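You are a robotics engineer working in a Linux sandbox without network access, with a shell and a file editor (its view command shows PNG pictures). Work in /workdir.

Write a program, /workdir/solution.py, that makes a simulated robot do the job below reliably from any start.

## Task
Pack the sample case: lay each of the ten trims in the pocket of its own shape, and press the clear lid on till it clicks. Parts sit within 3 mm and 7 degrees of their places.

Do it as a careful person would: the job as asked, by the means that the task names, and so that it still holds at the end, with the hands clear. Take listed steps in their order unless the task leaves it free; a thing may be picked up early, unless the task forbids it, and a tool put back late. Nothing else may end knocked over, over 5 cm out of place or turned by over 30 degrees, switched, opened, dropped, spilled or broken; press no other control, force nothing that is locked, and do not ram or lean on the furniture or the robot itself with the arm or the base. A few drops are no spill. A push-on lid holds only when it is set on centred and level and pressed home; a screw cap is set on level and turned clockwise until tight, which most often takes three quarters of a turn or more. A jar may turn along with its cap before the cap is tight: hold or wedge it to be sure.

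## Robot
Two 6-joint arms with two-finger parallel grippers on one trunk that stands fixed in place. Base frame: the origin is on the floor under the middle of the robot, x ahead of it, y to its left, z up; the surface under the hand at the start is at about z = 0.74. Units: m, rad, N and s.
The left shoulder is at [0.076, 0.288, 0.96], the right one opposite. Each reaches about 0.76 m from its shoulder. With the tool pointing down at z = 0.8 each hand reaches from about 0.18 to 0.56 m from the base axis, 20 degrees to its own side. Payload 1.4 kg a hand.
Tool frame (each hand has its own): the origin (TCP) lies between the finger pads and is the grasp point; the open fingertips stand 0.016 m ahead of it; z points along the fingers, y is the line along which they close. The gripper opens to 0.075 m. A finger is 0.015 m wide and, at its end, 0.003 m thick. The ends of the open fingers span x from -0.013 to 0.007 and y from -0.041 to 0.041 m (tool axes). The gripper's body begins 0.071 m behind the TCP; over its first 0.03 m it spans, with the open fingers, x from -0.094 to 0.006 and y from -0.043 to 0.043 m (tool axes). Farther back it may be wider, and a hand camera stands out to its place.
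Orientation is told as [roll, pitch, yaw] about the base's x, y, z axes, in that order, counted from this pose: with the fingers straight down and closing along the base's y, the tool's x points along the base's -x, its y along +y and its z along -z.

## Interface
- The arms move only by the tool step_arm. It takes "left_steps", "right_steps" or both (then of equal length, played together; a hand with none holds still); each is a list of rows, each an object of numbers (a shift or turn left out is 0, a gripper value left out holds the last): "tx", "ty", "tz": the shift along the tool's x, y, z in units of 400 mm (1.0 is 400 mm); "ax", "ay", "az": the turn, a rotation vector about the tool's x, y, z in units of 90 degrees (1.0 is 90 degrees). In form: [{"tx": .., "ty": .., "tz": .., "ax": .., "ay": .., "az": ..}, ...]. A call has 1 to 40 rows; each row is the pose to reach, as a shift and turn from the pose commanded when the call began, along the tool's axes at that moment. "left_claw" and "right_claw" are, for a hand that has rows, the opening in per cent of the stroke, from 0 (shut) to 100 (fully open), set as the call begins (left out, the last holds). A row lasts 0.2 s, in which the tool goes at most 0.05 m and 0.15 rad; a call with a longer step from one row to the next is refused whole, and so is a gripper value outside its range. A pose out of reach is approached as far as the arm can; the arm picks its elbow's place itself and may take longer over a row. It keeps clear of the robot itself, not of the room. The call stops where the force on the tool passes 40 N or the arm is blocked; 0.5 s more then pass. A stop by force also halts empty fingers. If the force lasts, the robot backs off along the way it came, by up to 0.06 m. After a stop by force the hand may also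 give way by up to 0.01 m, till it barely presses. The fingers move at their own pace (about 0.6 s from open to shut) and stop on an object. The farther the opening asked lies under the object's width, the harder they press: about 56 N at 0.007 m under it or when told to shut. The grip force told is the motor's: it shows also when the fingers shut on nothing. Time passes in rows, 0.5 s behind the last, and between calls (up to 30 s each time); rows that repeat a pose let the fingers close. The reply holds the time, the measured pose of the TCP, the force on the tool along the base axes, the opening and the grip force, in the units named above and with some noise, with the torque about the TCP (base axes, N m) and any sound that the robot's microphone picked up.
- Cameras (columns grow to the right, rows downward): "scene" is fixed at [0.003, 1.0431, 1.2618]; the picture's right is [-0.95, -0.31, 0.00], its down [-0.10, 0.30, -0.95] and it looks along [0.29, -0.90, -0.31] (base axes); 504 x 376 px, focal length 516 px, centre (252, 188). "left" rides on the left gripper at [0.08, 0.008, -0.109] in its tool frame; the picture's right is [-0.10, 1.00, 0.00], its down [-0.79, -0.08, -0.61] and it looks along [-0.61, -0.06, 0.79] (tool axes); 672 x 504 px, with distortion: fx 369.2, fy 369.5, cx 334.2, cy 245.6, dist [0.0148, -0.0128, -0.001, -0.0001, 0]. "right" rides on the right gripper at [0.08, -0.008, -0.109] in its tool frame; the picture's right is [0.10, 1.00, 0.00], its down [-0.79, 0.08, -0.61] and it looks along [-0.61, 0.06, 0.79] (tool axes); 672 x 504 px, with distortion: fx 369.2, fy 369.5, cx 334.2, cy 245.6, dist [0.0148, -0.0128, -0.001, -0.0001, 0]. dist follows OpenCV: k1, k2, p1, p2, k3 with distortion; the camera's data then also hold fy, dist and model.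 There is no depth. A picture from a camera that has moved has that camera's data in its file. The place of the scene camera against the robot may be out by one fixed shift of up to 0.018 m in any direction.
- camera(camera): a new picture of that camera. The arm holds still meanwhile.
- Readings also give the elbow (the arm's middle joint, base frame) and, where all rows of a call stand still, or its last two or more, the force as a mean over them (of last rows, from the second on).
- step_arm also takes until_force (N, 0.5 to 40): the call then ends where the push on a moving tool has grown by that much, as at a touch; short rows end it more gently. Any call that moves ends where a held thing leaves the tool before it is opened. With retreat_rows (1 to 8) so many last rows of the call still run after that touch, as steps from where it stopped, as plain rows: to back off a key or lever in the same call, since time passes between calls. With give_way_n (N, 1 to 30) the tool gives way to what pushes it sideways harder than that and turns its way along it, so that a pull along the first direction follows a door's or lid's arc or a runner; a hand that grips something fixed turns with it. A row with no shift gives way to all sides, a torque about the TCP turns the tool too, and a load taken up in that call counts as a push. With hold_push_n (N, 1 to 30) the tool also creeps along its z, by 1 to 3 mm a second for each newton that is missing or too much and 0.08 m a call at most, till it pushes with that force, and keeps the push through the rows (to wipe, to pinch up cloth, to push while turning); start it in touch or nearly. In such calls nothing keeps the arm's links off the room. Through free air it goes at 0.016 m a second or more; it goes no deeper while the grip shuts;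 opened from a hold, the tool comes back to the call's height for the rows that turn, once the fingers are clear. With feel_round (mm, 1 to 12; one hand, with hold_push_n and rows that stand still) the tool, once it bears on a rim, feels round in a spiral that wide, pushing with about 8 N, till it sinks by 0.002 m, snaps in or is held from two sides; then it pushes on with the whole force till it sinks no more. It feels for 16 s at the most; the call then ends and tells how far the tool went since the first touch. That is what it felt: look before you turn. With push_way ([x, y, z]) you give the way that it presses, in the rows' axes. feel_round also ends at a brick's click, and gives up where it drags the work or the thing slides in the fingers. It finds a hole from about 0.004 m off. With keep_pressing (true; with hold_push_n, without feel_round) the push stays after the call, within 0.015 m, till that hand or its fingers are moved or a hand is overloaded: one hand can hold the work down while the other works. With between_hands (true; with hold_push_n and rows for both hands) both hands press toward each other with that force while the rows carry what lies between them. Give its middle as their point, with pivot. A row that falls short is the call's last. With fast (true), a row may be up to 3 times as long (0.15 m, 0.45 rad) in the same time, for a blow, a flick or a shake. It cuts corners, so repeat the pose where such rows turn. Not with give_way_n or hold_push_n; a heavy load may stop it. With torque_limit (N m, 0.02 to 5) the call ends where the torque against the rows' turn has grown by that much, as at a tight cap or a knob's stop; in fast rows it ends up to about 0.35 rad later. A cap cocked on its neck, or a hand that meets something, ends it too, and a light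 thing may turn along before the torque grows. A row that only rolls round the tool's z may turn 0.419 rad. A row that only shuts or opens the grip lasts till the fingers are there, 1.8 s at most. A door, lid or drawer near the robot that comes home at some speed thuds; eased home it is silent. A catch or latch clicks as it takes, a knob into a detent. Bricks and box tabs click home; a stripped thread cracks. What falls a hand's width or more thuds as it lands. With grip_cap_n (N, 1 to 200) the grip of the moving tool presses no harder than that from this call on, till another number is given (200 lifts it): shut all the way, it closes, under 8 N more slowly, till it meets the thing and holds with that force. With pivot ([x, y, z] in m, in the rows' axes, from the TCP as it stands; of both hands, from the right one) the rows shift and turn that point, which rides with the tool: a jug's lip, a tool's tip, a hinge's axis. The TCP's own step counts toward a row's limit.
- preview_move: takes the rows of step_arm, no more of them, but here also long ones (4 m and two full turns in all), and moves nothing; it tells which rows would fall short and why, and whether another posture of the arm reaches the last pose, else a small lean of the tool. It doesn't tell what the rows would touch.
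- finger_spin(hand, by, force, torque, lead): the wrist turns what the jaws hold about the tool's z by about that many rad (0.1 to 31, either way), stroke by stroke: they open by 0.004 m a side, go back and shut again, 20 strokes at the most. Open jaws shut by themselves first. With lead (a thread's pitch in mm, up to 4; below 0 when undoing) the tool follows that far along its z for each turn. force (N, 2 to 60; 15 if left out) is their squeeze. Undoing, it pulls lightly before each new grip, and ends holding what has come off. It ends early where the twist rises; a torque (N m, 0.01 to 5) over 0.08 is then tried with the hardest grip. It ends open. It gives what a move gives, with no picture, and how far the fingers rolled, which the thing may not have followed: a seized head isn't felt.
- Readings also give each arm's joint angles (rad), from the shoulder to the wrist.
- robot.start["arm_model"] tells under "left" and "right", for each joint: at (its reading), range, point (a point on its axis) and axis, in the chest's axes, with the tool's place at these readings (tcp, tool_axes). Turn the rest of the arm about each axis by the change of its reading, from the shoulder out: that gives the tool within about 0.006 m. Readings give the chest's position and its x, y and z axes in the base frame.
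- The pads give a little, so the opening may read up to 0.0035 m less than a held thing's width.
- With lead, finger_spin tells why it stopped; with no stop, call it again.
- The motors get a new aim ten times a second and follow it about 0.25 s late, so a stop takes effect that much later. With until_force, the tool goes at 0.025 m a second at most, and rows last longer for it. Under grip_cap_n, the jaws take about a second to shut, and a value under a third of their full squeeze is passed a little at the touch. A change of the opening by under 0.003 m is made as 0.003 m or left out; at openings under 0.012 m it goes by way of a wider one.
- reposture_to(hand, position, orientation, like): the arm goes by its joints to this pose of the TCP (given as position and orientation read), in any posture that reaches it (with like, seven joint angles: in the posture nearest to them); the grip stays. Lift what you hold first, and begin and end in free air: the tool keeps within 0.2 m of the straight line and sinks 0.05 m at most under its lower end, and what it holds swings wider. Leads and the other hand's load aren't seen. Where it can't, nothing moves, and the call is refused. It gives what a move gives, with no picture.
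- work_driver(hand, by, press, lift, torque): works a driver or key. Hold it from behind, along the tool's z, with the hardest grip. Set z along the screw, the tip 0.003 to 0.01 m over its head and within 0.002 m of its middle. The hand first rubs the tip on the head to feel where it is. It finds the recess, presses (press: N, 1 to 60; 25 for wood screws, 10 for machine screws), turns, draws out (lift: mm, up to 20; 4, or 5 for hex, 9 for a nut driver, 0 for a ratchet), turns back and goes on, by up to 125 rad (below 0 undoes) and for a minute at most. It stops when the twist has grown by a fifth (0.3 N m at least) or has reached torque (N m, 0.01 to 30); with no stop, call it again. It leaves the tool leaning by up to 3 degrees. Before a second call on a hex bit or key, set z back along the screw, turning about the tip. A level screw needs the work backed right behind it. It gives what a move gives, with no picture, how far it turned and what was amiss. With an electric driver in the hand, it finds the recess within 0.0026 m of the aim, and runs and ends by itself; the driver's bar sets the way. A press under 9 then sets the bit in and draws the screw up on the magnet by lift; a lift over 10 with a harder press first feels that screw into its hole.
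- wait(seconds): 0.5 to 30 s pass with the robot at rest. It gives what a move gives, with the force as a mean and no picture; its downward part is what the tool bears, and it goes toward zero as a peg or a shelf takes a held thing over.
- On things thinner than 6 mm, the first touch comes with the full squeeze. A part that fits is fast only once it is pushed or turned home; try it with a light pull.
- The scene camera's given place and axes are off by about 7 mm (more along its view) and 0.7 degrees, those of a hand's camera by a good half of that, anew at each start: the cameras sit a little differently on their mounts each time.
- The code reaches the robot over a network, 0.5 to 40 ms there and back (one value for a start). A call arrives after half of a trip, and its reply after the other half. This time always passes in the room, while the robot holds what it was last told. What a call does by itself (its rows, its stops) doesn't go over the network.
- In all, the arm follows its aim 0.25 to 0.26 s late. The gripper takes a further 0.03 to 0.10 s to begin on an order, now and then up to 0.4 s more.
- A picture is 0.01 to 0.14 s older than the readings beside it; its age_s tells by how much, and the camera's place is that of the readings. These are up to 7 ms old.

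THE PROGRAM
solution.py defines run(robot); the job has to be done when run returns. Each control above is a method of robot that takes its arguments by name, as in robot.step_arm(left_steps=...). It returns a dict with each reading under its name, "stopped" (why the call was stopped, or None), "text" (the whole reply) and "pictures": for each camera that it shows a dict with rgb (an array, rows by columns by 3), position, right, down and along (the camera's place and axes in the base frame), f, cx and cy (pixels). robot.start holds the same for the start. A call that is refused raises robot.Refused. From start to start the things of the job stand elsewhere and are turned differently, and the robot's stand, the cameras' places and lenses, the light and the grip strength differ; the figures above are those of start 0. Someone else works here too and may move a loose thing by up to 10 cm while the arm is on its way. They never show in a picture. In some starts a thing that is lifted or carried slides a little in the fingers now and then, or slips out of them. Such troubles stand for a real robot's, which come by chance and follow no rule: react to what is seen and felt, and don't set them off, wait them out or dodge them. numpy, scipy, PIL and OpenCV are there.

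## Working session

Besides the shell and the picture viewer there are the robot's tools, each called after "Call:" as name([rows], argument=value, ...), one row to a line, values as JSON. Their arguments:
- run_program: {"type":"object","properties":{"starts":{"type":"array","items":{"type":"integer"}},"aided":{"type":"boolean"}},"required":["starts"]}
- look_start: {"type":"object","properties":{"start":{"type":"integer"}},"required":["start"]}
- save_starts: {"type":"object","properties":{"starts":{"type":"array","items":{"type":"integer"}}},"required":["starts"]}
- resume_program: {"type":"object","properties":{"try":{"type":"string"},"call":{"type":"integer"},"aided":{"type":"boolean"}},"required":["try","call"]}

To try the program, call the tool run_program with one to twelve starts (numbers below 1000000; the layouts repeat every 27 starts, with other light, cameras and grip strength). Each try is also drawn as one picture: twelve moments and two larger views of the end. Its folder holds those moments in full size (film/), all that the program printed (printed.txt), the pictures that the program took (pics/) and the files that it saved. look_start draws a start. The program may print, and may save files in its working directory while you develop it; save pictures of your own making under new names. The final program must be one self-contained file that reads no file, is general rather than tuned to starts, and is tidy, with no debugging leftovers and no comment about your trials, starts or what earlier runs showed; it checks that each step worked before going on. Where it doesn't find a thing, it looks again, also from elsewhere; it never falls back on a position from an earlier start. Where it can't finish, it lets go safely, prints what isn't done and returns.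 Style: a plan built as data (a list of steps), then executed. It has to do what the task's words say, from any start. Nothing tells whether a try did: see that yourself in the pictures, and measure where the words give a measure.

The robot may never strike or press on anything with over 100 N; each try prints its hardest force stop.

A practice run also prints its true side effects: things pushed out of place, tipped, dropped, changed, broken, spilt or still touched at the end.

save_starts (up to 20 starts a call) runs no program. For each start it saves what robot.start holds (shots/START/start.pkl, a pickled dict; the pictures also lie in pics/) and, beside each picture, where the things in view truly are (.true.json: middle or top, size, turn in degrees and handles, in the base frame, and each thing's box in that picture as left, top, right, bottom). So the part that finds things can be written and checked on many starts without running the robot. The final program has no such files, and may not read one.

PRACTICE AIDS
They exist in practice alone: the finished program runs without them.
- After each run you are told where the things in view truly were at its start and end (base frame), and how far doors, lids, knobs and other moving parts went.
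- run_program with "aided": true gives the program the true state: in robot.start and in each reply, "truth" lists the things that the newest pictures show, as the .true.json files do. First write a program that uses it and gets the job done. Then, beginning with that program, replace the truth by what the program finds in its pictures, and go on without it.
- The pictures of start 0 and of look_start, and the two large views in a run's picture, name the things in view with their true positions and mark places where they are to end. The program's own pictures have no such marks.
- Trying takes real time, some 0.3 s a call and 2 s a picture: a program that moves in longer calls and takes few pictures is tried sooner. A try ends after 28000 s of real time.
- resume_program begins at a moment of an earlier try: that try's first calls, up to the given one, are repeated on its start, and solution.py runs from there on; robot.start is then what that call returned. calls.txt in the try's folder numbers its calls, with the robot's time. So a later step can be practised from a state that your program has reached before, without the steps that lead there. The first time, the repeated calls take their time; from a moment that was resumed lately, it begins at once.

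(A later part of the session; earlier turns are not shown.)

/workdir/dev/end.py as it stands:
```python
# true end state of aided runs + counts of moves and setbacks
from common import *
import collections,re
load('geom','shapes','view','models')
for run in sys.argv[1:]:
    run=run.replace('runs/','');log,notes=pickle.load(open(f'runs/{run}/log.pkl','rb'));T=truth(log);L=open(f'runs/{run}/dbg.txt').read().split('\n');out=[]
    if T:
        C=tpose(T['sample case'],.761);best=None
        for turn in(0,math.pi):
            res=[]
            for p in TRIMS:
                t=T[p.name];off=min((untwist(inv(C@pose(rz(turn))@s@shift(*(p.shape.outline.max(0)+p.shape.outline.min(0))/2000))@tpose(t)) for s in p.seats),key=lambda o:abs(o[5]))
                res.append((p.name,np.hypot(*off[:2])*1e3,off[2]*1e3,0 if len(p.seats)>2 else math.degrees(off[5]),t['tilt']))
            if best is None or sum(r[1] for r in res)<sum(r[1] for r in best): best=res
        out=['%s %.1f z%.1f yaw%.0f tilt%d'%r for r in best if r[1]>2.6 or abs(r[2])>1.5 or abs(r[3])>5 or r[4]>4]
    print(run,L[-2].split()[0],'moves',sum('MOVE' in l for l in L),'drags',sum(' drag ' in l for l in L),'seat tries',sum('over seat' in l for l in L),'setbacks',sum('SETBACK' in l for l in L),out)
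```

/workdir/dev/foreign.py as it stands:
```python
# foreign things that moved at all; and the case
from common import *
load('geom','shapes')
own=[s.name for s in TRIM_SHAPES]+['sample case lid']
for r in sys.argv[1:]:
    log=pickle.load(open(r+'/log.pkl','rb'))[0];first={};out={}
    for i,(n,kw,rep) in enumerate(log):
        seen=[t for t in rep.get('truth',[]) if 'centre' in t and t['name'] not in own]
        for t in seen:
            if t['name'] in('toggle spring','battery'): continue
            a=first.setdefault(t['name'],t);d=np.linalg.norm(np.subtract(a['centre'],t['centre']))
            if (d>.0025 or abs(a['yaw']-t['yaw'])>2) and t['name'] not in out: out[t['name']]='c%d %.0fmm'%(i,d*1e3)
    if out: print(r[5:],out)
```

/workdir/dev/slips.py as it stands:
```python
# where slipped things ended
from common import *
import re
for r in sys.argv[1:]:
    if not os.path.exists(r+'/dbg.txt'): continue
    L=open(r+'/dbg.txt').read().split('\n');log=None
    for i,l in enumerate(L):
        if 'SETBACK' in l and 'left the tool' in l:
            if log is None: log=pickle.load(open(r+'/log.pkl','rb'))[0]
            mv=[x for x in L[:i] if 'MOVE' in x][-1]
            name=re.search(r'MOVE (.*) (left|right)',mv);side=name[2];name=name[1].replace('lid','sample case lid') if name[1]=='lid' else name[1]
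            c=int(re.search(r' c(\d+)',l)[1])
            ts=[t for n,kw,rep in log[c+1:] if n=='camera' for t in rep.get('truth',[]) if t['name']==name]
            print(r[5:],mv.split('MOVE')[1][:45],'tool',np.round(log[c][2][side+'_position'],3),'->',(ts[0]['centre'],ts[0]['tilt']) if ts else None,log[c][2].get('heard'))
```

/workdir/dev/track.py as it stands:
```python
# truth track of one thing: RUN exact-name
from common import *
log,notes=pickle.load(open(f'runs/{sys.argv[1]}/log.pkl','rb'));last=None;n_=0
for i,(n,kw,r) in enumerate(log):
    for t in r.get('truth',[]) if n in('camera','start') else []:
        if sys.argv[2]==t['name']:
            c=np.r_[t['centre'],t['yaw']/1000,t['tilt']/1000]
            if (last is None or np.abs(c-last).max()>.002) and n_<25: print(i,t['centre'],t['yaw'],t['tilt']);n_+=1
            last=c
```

Call:
run_program(starts=[270,272,273,275,277,280,282,284,287], aided=true)

```text
start 270: the program ran to its end; ended at 760 s after 544 calls; force stops 0; side effects: none; picture: runs/040_start270/film.png
truly, at the start (base frame, m): sample case middle [0.33, -0.01, 0.75], turned -90.0 degrees; strap buckle middle [0.515, 0.177, 0.746], turned 119.0 degrees; round ring middle [0.385, -0.207, 0.745], turned 162.0 degrees; wedge cord lock middle [0.29, -0.184, 0.746], turned 99.0 degrees; strap slider middle [0.602, 0.2, 0.745], turned -86.0 degrees; triangle ring middle [0.314, -0.24, 0.745], turned -133.0 degrees; oval cord lock middle [0.587, 0.124, 0.746], turned 111.0 degrees; strap hook middle [0.495, -0.252, 0.745], turned 153.0 degrees; half-round ring middle [0.634, -0.012, 0.745], turned -41.0 degrees; ladder lock middle [0.616, -0.229, 0.745], turned -61.0 degrees; bell cord end middle [0.219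, 0.065, 0.747], turned -86.0 degrees; sample case lid middle [0.484, -0.016, 0.764], turned -90.0 degrees; drum hood middle [0.285, -0.337, 0.75], turned -90.0 degrees; blue toggle button middle [0.324, 0.301, 0.759], turned -90.0 degrees; red toggle button middle [0.276, 0.301, 0.759], turned -90.0 degrees; baffle ring middle [0.38, -0.36, 0.749], turned -90.0 degrees
truly, at the end (base frame, m): sample case middle [0.33, -0.011, 0.75], turned -90.0 degrees; strap buckle middle [0.36, 0.089, 0.762], turned -90.0 degrees; round ring middle [0.361, 0.039, 0.761], turned -161.0 degrees; wedge cord lock middle [0.362, -0.011, 0.762], turned -90.0 degrees; strap slider middle [0.361, -0.059, 0.761], turned -90.0 degrees; triangle ring middle [0.362, -0.112, 0.761], turned -90.0 degrees; oval cord lock middle [0.299, 0.09, 0.762], turned -89.0 degrees; strap hook middle [0.298, 0.04, 0.761], turned -90.0 degrees; half-round ring middle [0.299, -0.012, 0.761], turned -91.0 degrees; ladder lock middle [0.3, -0.061, 0.761], turned -91.0 degrees; bell cord end middle [0.298, -0.111, 0.763], turned -90.0 degrees; sample case lid middle [0.33, -0.011, 0.776], turned -90.0 degrees; rotor middle [0.258, -0.501, 0.747], turned -70.0 degrees; small thumb nut middle [0.258, -0.565, 0.747], turned -90.0 degrees; floor disc middle [0.252, -0.423, 0.745], turned -90.0 degrees; separator base middle [0.395, -0.555, 0.779], turned -90.0 degrees
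lay the strap buckle in its pocket: the strap buckle is not where it was
the case is packed and closed

start 272: the program ran to its end; ended at 748 s after 534 calls; force stops 0; side effects: none; picture: runs/040_start272/film.png
truly, at the start (base frame, m): sample case middle [0.38, 0.14, 0.75], turned -90.0 degrees; strap buckle middle [0.256, 0.159, 0.746], turned -26.0 degrees; round ring middle [0.38, -0.052, 0.745], turned -114.0 degrees; wedge cord lock middle [0.316, -0.08, 0.746], turned -179.0 degrees; strap slider middle [0.508, 0.375, 0.745], turned -8.0 degrees; triangle ring middle [0.256, 0.003, 0.745], turned -60.0 degrees; oval cord lock middle [0.383, 0.352, 0.746], turned 124.0 degrees; strap hook middle [0.664, -0.07, 0.745], turned -113.0 degrees; half-round ring middle [0.452, 0.452, 0.745], turned 115.0 degrees; ladder lock middle [0.601, -0.026, 0.745], turned -172.0 degrees; bell cord end middle [0.624, 0.346, 0.747], turned 107.0 degrees; sample case lid middle [0.557, 0.178, 0.764], turned -84.0 degrees; drum hood middle [0.335, -0.187, 0.75], turned -90.0 degrees; blue toggle button middle [0.374, 0.451, 0.759], turned -90.0 degrees; red toggle button middle [0.326, 0.451, 0.759], turned -90.0 degrees; baffle ring middle [0.43, -0.21, 0.749], turned -90.0 degrees
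truly, at the end (base frame, m): sample case middle [0.379, 0.14, 0.75], turned -90.0 degrees; strap buckle middle [0.411, 0.241, 0.762], turned -91.0 degrees; round ring middle [0.41, 0.191, 0.761], turned -41.0 degrees; wedge cord lock middle [0.41, 0.139, 0.762], turned -90.0 degrees; strap slider middle [0.409, 0.091, 0.761], turned 90.0 degrees; triangle ring middle [0.411, 0.041, 0.761], turned -89.0 degrees; oval cord lock middle [0.348, 0.241, 0.762], turned 88.0 degrees; strap hook middle [0.348, 0.192, 0.761], turned -90.0 degrees; half-round ring middle [0.347, 0.139, 0.761], turned -90.0 degrees; ladder lock middle [0.35, 0.09, 0.761], turned -91.0 degrees; bell cord end middle [0.347, 0.04, 0.763], turned -90.0 degrees; sample case lid middle [0.379, 0.14, 0.776], turned 90.0 degrees; green toggle button middle [0.326, 0.499, 0.759], turned -90.0 degrees; red toggle button middle [0.326, 0.451, 0.759], turned -90.0 degrees; yellow toggle button middle [0.374, 0.499, 0.759], turned -90.0 degrees; blue toggle button middle [0.374, 0.451, 0.759], turned -90.0 degrees
the case is packed and closed

start 273: the program ran to its end; ended at 869 s after 586 calls; force stops 0; side effects: none; picture: runs/040_start273/film.png
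truly, at the start (base frame, m): sample case middle [0.404, 0.079, 0.75], turned -87.0 degrees; strap buckle middle [0.579, 0.252, 0.746], turned -147.0 degrees; round ring middle [0.334, -0.215, 0.745], turned 169.0 degrees; wedge cord lock middle [0.403, -0.215, 0.746], turned 16.0 degrees; strap slider middle [0.68, 0.192, 0.745], turned 178.0 degrees; triangle ring middle [0.421, -0.12, 0.745], turned -96.0 degrees; oval cord lock middle [0.307, 0.332, 0.746], turned 46.0 degrees; strap hook middle [0.632, -0.195, 0.745], turned -131.0 degrees; half-round ring middle [0.537, 0.146, 0.745], turned 149.0 degrees; ladder lock middle [0.501, -0.142, 0.745], turned -72.0 degrees; bell cord end middle [0.524, 0.262, 0.747], turned -164.0 degrees; sample case lid middle [0.724, 0.041, 0.764], turned 12.0 degrees; drum hood middle [0.385, -0.287, 0.75], turned -90.0 degrees; red toggle button middle [0.376, 0.351, 0.759], turned -90.0 degrees; blue toggle button middle [0.424, 0.351, 0.759], turned -90.0 degrees; baffle ring middle [0.48, -0.31, 0.749], turned -90.0 degrees
truly, at the end (base frame, m): sample case middle [0.404, 0.079, 0.75], turned -87.0 degrees; strap buckle middle [0.429, 0.181, 0.762], turned -88.0 degrees; round ring middle [0.432, 0.131, 0.761], turned -60.0 degrees; wedge cord lock middle [0.435, 0.08, 0.762], turned -87.0 degrees; strap slider middle [0.436, 0.031, 0.761], turned 94.0 degrees; triangle ring middle [0.442, -0.019, 0.761], turned -87.0 degrees; oval cord lock middle [0.368, 0.177, 0.762], turned -87.0 degrees; strap hook middle [0.37, 0.127, 0.761], turned -86.0 degrees; half-round ring middle [0.373, 0.078, 0.761], turned -87.0 degrees; ladder lock middle [0.376, 0.026, 0.761], turned -87.0 degrees; bell cord end middle [0.377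, -0.022, 0.763], turned -87.0 degrees; sample case lid middle [0.404, 0.079, 0.776], turned 93.0 degrees; small thumb nut middle [0.358, -0.515, 0.747], turned -90.0 degrees; green toggle button middle [0.376, 0.399, 0.759], turned -90.0 degrees; rotor middle [0.358, -0.451, 0.747], turned -70.0 degrees; spring holder middle [0.38, 0.54, 0.744], turned -90.0 degrees
lay the oval cord lock in its pocket: the oval cord lock is not where it was
lay the round ring in its pocket: stopped in row 13 (right hand): the held thing left the tool; the commanded pose is now the measured one
the case is packed and closed

start 275: the program ran to its end; ended at 884 s after 607 calls; force stops 0; side effects: none; picture: runs/040_start275/film.png
truly, at the start (base frame, m): sample case middle [0.302, 0.05, 0.75], turned -90.0 degrees; strap buckle middle [0.347, 0.263, 0.746], turned 177.0 degrees; round ring middle [0.197, -0.194, 0.745], turned -162.0 degrees; wedge cord lock middle [0.257, -0.143, 0.746], turned 31.0 degrees; strap slider middle [0.504, 0.271, 0.745], turned -33.0 degrees; triangle ring middle [0.396, -0.165, 0.745], turned 15.0 degrees; oval cord lock middle [0.423, 0.293, 0.746], turned 107.0 degrees; strap hook middle [0.62, -0.241, 0.745], turned -139.0 degrees; half-round ring middle [0.411, 0.192, 0.745], turned 93.0 degrees; ladder lock middle [0.543, -0.106, 0.745], turned -129.0 degrees; bell cord end middle [0.64, 0.27, 0.747], turned 144.0 degrees; sample case lid middle [0.595, 0.043, 0.764], turned -160.0 degrees; drum hood middle [0.285, -0.287, 0.75], turned -90.0 degrees; baffle ring middle [0.38, -0.31, 0.749], turned -90.0 degrees; blue toggle button middle [0.324, 0.351, 0.759], turned -90.0 degrees; red toggle button middle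 [0.276, 0.351, 0.759], turned -90.0 degrees
truly, at the end (base frame, m): sample case middle [0.302, 0.05, 0.75], turned -90.0 degrees; strap buckle middle [0.332, 0.15, 0.762], turned -90.0 degrees; round ring middle [0.333, 0.1, 0.761], turned -21.0 degrees; wedge cord lock middle [0.332, 0.051, 0.762], turned -90.0 degrees; strap slider middle [0.332, 0.0, 0.761], turned -90.0 degrees; triangle ring middle [0.334, -0.051, 0.761], turned -90.0 degrees; oval cord lock middle [0.27, 0.151, 0.762], turned 90.0 degrees; strap hook middle [0.27, 0.1, 0.761], turned -90.0 degrees; half-round ring middle [0.27, 0.051, 0.761], turned -90.0 degrees; ladder lock middle [0.271, 0.0, 0.761], turned -90.0 degrees; bell cord end middle [0.27, -0.049, 0.763], turned -90.0 degrees; sample case lid middle [0.302, 0.05, 0.776], turned 90.0 degrees; green toggle button middle [0.276, 0.399, 0.759], turned -90.0 degrees; spring holder middle [0.28, 0.54, 0.744], turned -90.0 degrees; yellow toggle button middle [0.324, 0.399, 0.759], turned -90.0 degrees; red toggle button middle [0.276, 0.351, 0.759], turned -90.0 degrees
lay the round ring in its pocket: the round ring is not where it was
press the lid on: not every trim is in its pocket
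the case is packed and closed

start 277: the program ran to its end; ended at 956 s after 645 calls; force stops 0; side effects: none; picture: runs/040_start277/film.png
truly, at the start (base frame, m): sample case middle [0.406, -0.023, 0.75], turned -84.0 degrees; strap buckle middle [0.575, 0.179, 0.746], turned 69.0 degrees; round ring middle [0.7, -0.26, 0.745], turned -73.0 degrees; wedge cord lock middle [0.54, -0.247, 0.746], turned 63.0 degrees; strap slider middle [0.659, -0.192, 0.745], turned 86.0 degrees; triangle ring middle [0.359, -0.202, 0.745], turned -79.0 degrees; oval cord lock middle [0.591, 0.267, 0.746], turned 93.0 degrees; strap hook middle [0.551, -0.095, 0.745], turned 80.0 degrees; half-round ring middle [0.557, 0.043, 0.745], turned 2.0 degrees; ladder lock middle [0.437, -0.216, 0.745], turned -11.0 degrees; bell cord end middle [0.407, 0.217, 0.747], turned -33.0 degrees; sample case lid middle [0.749, 0.087, 0.764], turned -96.0 degrees; small thumb nut middle [0.358, -0.565, 0.747], turned -90.0 degrees; rotor middle [0.358, -0.501, 0.747], turned -70.0 degrees; toggle spring middle [0.38, 0.436, 0.753], turned -90.0 degrees; toggle spring middle [0.38, 0.472, 0.753], turned -90.0 degrees
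truly, at the end (base frame, m): sample case middle [0.406, -0.023, 0.75], turned -84.0 degrees; strap buckle middle [0.426, 0.078, 0.762], turned -84.0 degrees; round ring middle [0.431, 0.029, 0.761], turned -61.0 degrees; wedge cord lock middle [0.436, -0.02, 0.762], turned -86.0 degrees; strap slider middle [0.442, -0.07, 0.761], turned 97.0 degrees; triangle ring middle [0.449, -0.119, 0.761], turned -84.0 degrees; strap hook middle [0.368, 0.023, 0.761], turned -84.0 degrees; half-round ring middle [0.376, -0.027, 0.761], turned -84.0 degrees; ladder lock middle [0.38, -0.076, 0.761], turned -84.0 degrees; bell cord end middle [0.386, -0.126, 0.763], turned -87.0 degrees; sample case lid middle [0.406, -0.023, 0.776], turned -83.0 degrees; rotor middle [0.358, -0.501, 0.747], turned -70.0 degrees; small thumb nut middle [0.358, -0.565, 0.747], turned -90.0 degrees; floor disc middle [0.352, -0.423, 0.745], turned -90.0 degrees; spring holder middle [0.38, 0.49, 0.744], turned -90.0 degrees; green toggle button middle [0.376, 0.349, 0.759], turned -90.0 degrees
the case is packed and closed

start 280: the program ran to its end; ended at 921 s after 638 calls; force stops 0; side effects: none; picture: runs/040_start280/film.png
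truly, at the start (base frame, m): sample case middle [0.337, 0.088, 0.75], turned -90.0 degrees; strap buckle middle [0.337, 0.271, 0.746], turned 6.0 degrees; round ring middle [0.221, 0.021, 0.745], turned -81.0 degrees; wedge cord lock middle [0.325, -0.11, 0.746], turned 117.0 degrees; strap slider middle [0.249, 0.288, 0.745], turned 61.0 degrees; triangle ring middle [0.677, -0.178, 0.745], turned 64.0 degrees; oval cord lock middle [0.208, 0.112, 0.746], turned 68.0 degrees; strap hook middle [0.454, -0.084, 0.745], turned 24.0 degrees; half-round ring middle [0.519, 0.27, 0.745], turned 140.0 degrees; ladder lock middle [0.609, -0.11, 0.745], turned 127.0 degrees; bell cord end middle [0.637, 0.233, 0.747], turned -68.0 degrees; sample case lid middle [0.624, 0.085, 0.764], turned -175.0 degrees; drum hood middle [0.285, -0.237, 0.75], turned -90.0 degrees; baffle ring middle [0.38, -0.26, 0.749], turned -90.0 degrees; separator drum middle [0.471, -0.258, 0.776], turned -140.0 degrees; floor disc middle [0.252, -0.323, 0.745], turned -90.0 degrees
truly, at the end (base frame, m): sample case middle [0.336, 0.088, 0.75], turned -90.0 degrees; strap buckle middle [0.367, 0.188, 0.762], turned -89.0 degrees; round ring middle [0.367, 0.138, 0.761], turned -133.0 degrees; wedge cord lock middle [0.367, 0.087, 0.762], turned -89.0 degrees; strap slider middle [0.366, 0.038, 0.761], turned 90.0 degrees; triangle ring middle [0.369, -0.013, 0.761], turned -90.0 degrees; oval cord lock middle [0.304, 0.187, 0.762], turned 89.0 degrees; strap hook middle [0.305, 0.137, 0.761], turned -89.0 degrees; half-round ring middle [0.306, 0.088, 0.761], turned -88.0 degrees; ladder lock middle [0.307, 0.039, 0.761], turned -90.0 degrees; bell cord end middle [0.305, -0.013, 0.763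], turned -90.0 degrees; sample case lid middle [0.336, 0.088, 0.776], turned 91.0 degrees; green toggle button middle [0.276, 0.449, 0.759], turned -90.0 degrees; yellow toggle button middle [0.324, 0.449, 0.759], turned -90.0 degrees; toggle spring middle [0.28, 0.536, 0.753], turned -90.0 degrees; small thumb nut middle [0.258, -0.465, 0.747], turned -90.0 degrees
the case is packed and closed

start 282: the program ran to its end; ended at 733 s after 521 calls; force stops 0; side effects: none; picture: runs/040_start282/film.png
truly, at the start (base frame, m): sample case middle [0.33, 0.09, 0.75], turned -90.0 degrees; strap buckle middle [0.352, 0.283, 0.746], turned 134.0 degrees; round ring middle [0.443, -0.146, 0.745], turned -153.0 degrees; wedge cord lock middle [0.205, 0.028, 0.746], turned -57.0 degrees; strap slider middle [0.435, -0.04, 0.745], turned 7.0 degrees; triangle ring middle [0.347, -0.085, 0.745], turned 79.0 degrees; oval cord lock middle [0.217, 0.092, 0.746], turned 31.0 degrees; strap hook middle [0.536, -0.007, 0.745], turned 171.0 degrees; half-round ring middle [0.454, 0.248, 0.745], turned -22.0 degrees; ladder lock middle [0.672, -0.044, 0.745], turned -19.0 degrees; bell cord end middle [0.442, 0.412, 0.747], turned 71.0 degrees; sample case lid middle [0.556, 0.132, 0.764], turned -5.0 degrees; drum hood middle [0.285, -0.237, 0.75], turned -90.0 degrees; baffle ring middle [0.38, -0.26, 0.749], turned -90.0 degrees; blue toggle button middle [0.324, 0.401, 0.759], turned -90.0 degrees; separator drum middle [0.471, -0.258, 0.776], turned -140.0 degrees
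truly, at the end (base frame, m): sample case middle [0.33, 0.09, 0.75], turned -90.0 degrees; strap buckle middle [0.36, 0.19, 0.762], turned -90.0 degrees; round ring middle [0.361, 0.14, 0.761], turned 56.0 degrees; wedge cord lock middle [0.36, 0.089, 0.762], turned -90.0 degrees; strap slider middle [0.36, 0.04, 0.761], turned 91.0 degrees; triangle ring middle [0.362, -0.01, 0.761], turned -90.0 degrees; oval cord lock middle [0.299, 0.19, 0.762], turned -90.0 degrees; strap hook middle [0.297, 0.14, 0.761], turned -90.0 degrees; half-round ring middle [0.298, 0.089, 0.761], turned -90.0 degrees; ladder lock middle [0.3, 0.04, 0.761], turned -90.0 degrees; bell cord end middle [0.299, -0.01, 0.763], turned -90.0 degrees; sample case lid middle [0.33, 0.09, 0.776], turned -90.0 degrees; small thumb nut middle [0.258, -0.465, 0.747], turned -90.0 degrees; red toggle button middle [0.276, 0.401, 0.759], turned -90.0 degrees; blue toggle button middle [0.324, 0.401, 0.759], turned -90.0 degrees; button holder middle [0.3, 0.425, 0.745], turned -90.0 degrees
the case is packed and closed

start 284: the program ran to its end; ended at 867 s after 603 calls; force stops 0; side effects: none; picture: runs/040_start284/film.png
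truly, at the start (base frame, m): sample case middle [0.352, -0.067, 0.75], turned -96.0 degrees; strap buckle middle [0.225, 0.029, 0.746], turned 169.0 degrees; round ring middle [0.44, -0.31, 0.745], turned 124.0 degrees; wedge cord lock middle [0.589, -0.249, 0.746], turned -93.0 degrees; strap slider middle [0.453, 0.277, 0.745], turned -1.0 degrees; triangle ring middle [0.33, -0.313, 0.745], turned 159.0 degrees; oval cord lock middle [0.636, 0.128, 0.746], turned 30.0 degrees; strap hook middle [0.242, -0.307, 0.745], turned -67.0 degrees; half-round ring middle [0.438, 0.123, 0.745], turned -26.0 degrees; ladder lock middle [0.625, -0.341, 0.745], turned -26.0 degrees; bell cord end middle [0.422, 0.187, 0.747], turned -90.0 degrees; sample case lid middle [0.58, -0.052, 0.764], turned 79.0 degrees; toggle spring middle [0.28, 0.422, 0.753], turned -90.0 degrees; toggle spring middle [0.28, 0.386, 0.753], turned -90.0 degrees; toggle spring middle [0.28, 0.458, 0.753], turned -90.0 degrees; spring holder middle [0.28, 0.44, 0.744], turned -90.0 degrees
truly, at the end (base frame, m): sample case middle [0.352, -0.067, 0.75], turned -96.0 degrees; strap buckle middle [0.393, 0.029, 0.762], turned -95.0 degrees; round ring middle [0.387, -0.02, 0.761], turned -9.0 degrees; wedge cord lock middle [0.382, -0.071, 0.762], turned -96.0 degrees; strap slider middle [0.378, -0.119, 0.761], turned -96.0 degrees; triangle ring middle [0.374, -0.17, 0.761], turned -96.0 degrees; oval cord lock middle [0.331, 0.036, 0.762], turned -96.0 degrees; strap hook middle [0.324, -0.014, 0.761], turned -96.0 degrees; half-round ring middle [0.321, -0.063, 0.761], turned -96.0 degrees; ladder lock middle [0.316, -0.113, 0.761], turned -96.0 degrees; bell cord end middle [0.312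, -0.163, 0.763], turned -96.0 degrees; sample case lid middle [0.352, -0.067, 0.776], turned -96.0 degrees; floor disc middle [0.252, -0.473, 0.745], turned -90.0 degrees; spring holder middle [0.28, 0.44, 0.744], turned -90.0 degrees; small thumb nut middle [0.258, -0.615, 0.747], turned -90.0 degrees; drum hood middle [0.285, -0.387, 0.75], turned -90.0 degrees
the case is packed and closed

start 287: the program ran to its end; ended at 993 s after 694 calls; force stops 0; side effects: none; picture: runs/040_start287/film.png
truly, at the start (base frame, m): sample case middle [0.394, 0.134, 0.75], turned -82.0 degrees; strap buckle middle [0.405, 0.355, 0.746], turned 140.0 degrees; round ring middle [0.427, -0.058, 0.745], turned -84.0 degrees; wedge cord lock middle [0.485, -0.045, 0.746], turned 90.0 degrees; strap slider middle [0.621, 0.175, 0.745], turned -52.0 degrees; triangle ring middle [0.36, -0.053, 0.745], turned 8.0 degrees; oval cord lock middle [0.305, 0.344, 0.746], turned -57.0 degrees; strap hook middle [0.294, -0.114, 0.745], turned 1.0 degrees; half-round ring middle [0.52, 0.463, 0.745], turned -23.0 degrees; ladder lock middle [0.613, -0.132, 0.745], turned 68.0 degrees; bell cord end middle [0.552, 0.188, 0.747], turned 74.0 degrees; sample case lid middle [0.665, 0.048, 0.764], turned 0.0 degrees; drum hood middle [0.335, -0.187, 0.75], turned -90.0 degrees; baffle ring middle [0.43, -0.21, 0.749], turned -90.0 degrees; floor disc middle [0.302, -0.273, 0.745], turned -90.0 degrees; separator drum middle [0.521, -0.208, 0.776], turned -140.0 degrees
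truly, at the end (base frame, m): sample case middle [0.394, 0.134, 0.75], turned -82.0 degrees; strap buckle middle [0.41, 0.237, 0.762], turned -81.0 degrees; round ring middle [0.417, 0.187, 0.761], turned -17.0 degrees; wedge cord lock middle [0.423, 0.138, 0.762], turned -82.0 degrees; strap slider middle [0.431, 0.089, 0.761], turned -82.0 degrees; triangle ring middle [0.44, 0.038, 0.761], turned -82.0 degrees; oval cord lock middle [0.348, 0.228, 0.762], turned -84.0 degrees; strap hook middle [0.355, 0.178, 0.761], turned -82.0 degrees; half-round ring middle [0.364, 0.128, 0.761], turned -83.0 degrees; ladder lock middle [0.37, 0.081, 0.761], turned -82.0 degrees; bell cord end middle [0.376, 0.03, 0.763], turned -82.0 degrees; sample case lid middle [0.394, 0.134, 0.776], turned 98.0 degrees; green toggle button middle [0.326, 0.499, 0.759], turned -90.0 degrees; red toggle button middle [0.326, 0.451, 0.759], turned -90.0 degrees; yellow toggle button middle [0.374, 0.499, 0.759], turned -90.0 degrees; blue toggle button middle [0.374, 0.451, 0.759], turned -90.0 degrees
lay the strap hook in its pocket: stopped in row 5 (left hand): the held thing left the tool; the commanded pose is now the measured one
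lay the strap hook in its pocket: stopped in row 4 (left hand): the held thing left the tool; the commanded pose is now the measured one
the case is packed and closed
```

```bash
cd /workdir && export PYTHONPATH=$PYTHONPATH:dev; python dev/end.py runs/040_start* 2>&1 | tail -12; python dev/foreign.py runs/040_start* 2>&1 | tail; python dev/track.py 040_start277 "oval cord lock" | tail -3; python dev/slips.py runs/040_start* | tail -8
```

```text
040_start270 748s moves 15 drags 0 seat tries 11 setbacks 1 []
040_start272 737s moves 14 drags 0 seat tries 11 setbacks 0 []
040_start273 859s moves 14 drags 0 seat tries 16 setbacks 2 []
040_start275 873s moves 15 drags 0 seat tries 13 setbacks 1 []
040_start277 945s moves 16 drags 0 seat tries 14 setbacks 0 []
040_start280 911s moves 16 drags 1 seat tries 17 setbacks 0 []
040_start282 722s moves 13 drags 0 seat tries 13 setbacks 0 []
040_start284 856s moves 15 drags 1 seat tries 15 setbacks 0 []
040_start287 983s moves 18 drags 0 seat tries 15 setbacks 2 []
414 [0.362, 0.07, 0.813] 95.0 2
417 [0.362, 0.074, 0.773] 96.0 1
420 [0.363, 0.073, 0.763] 96.0 1
040_start273  round ring right 28 0 firm direct 1.2311 tool [0.426 0.138 0.796] -> ([0.432, 0.131, 0.761], 0) None
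040_start287  strap hook left 0 90 firm direct 0 tool [ 0.296 -0.066  0.791] -> ([0.3, -0.064, 0.745], 0) None
040_start287  strap hook left -12 90 firm direct 0.3688 tool [ 0.296 -0.065  0.805] -> ([0.304, -0.068, 0.745], 0) None
```

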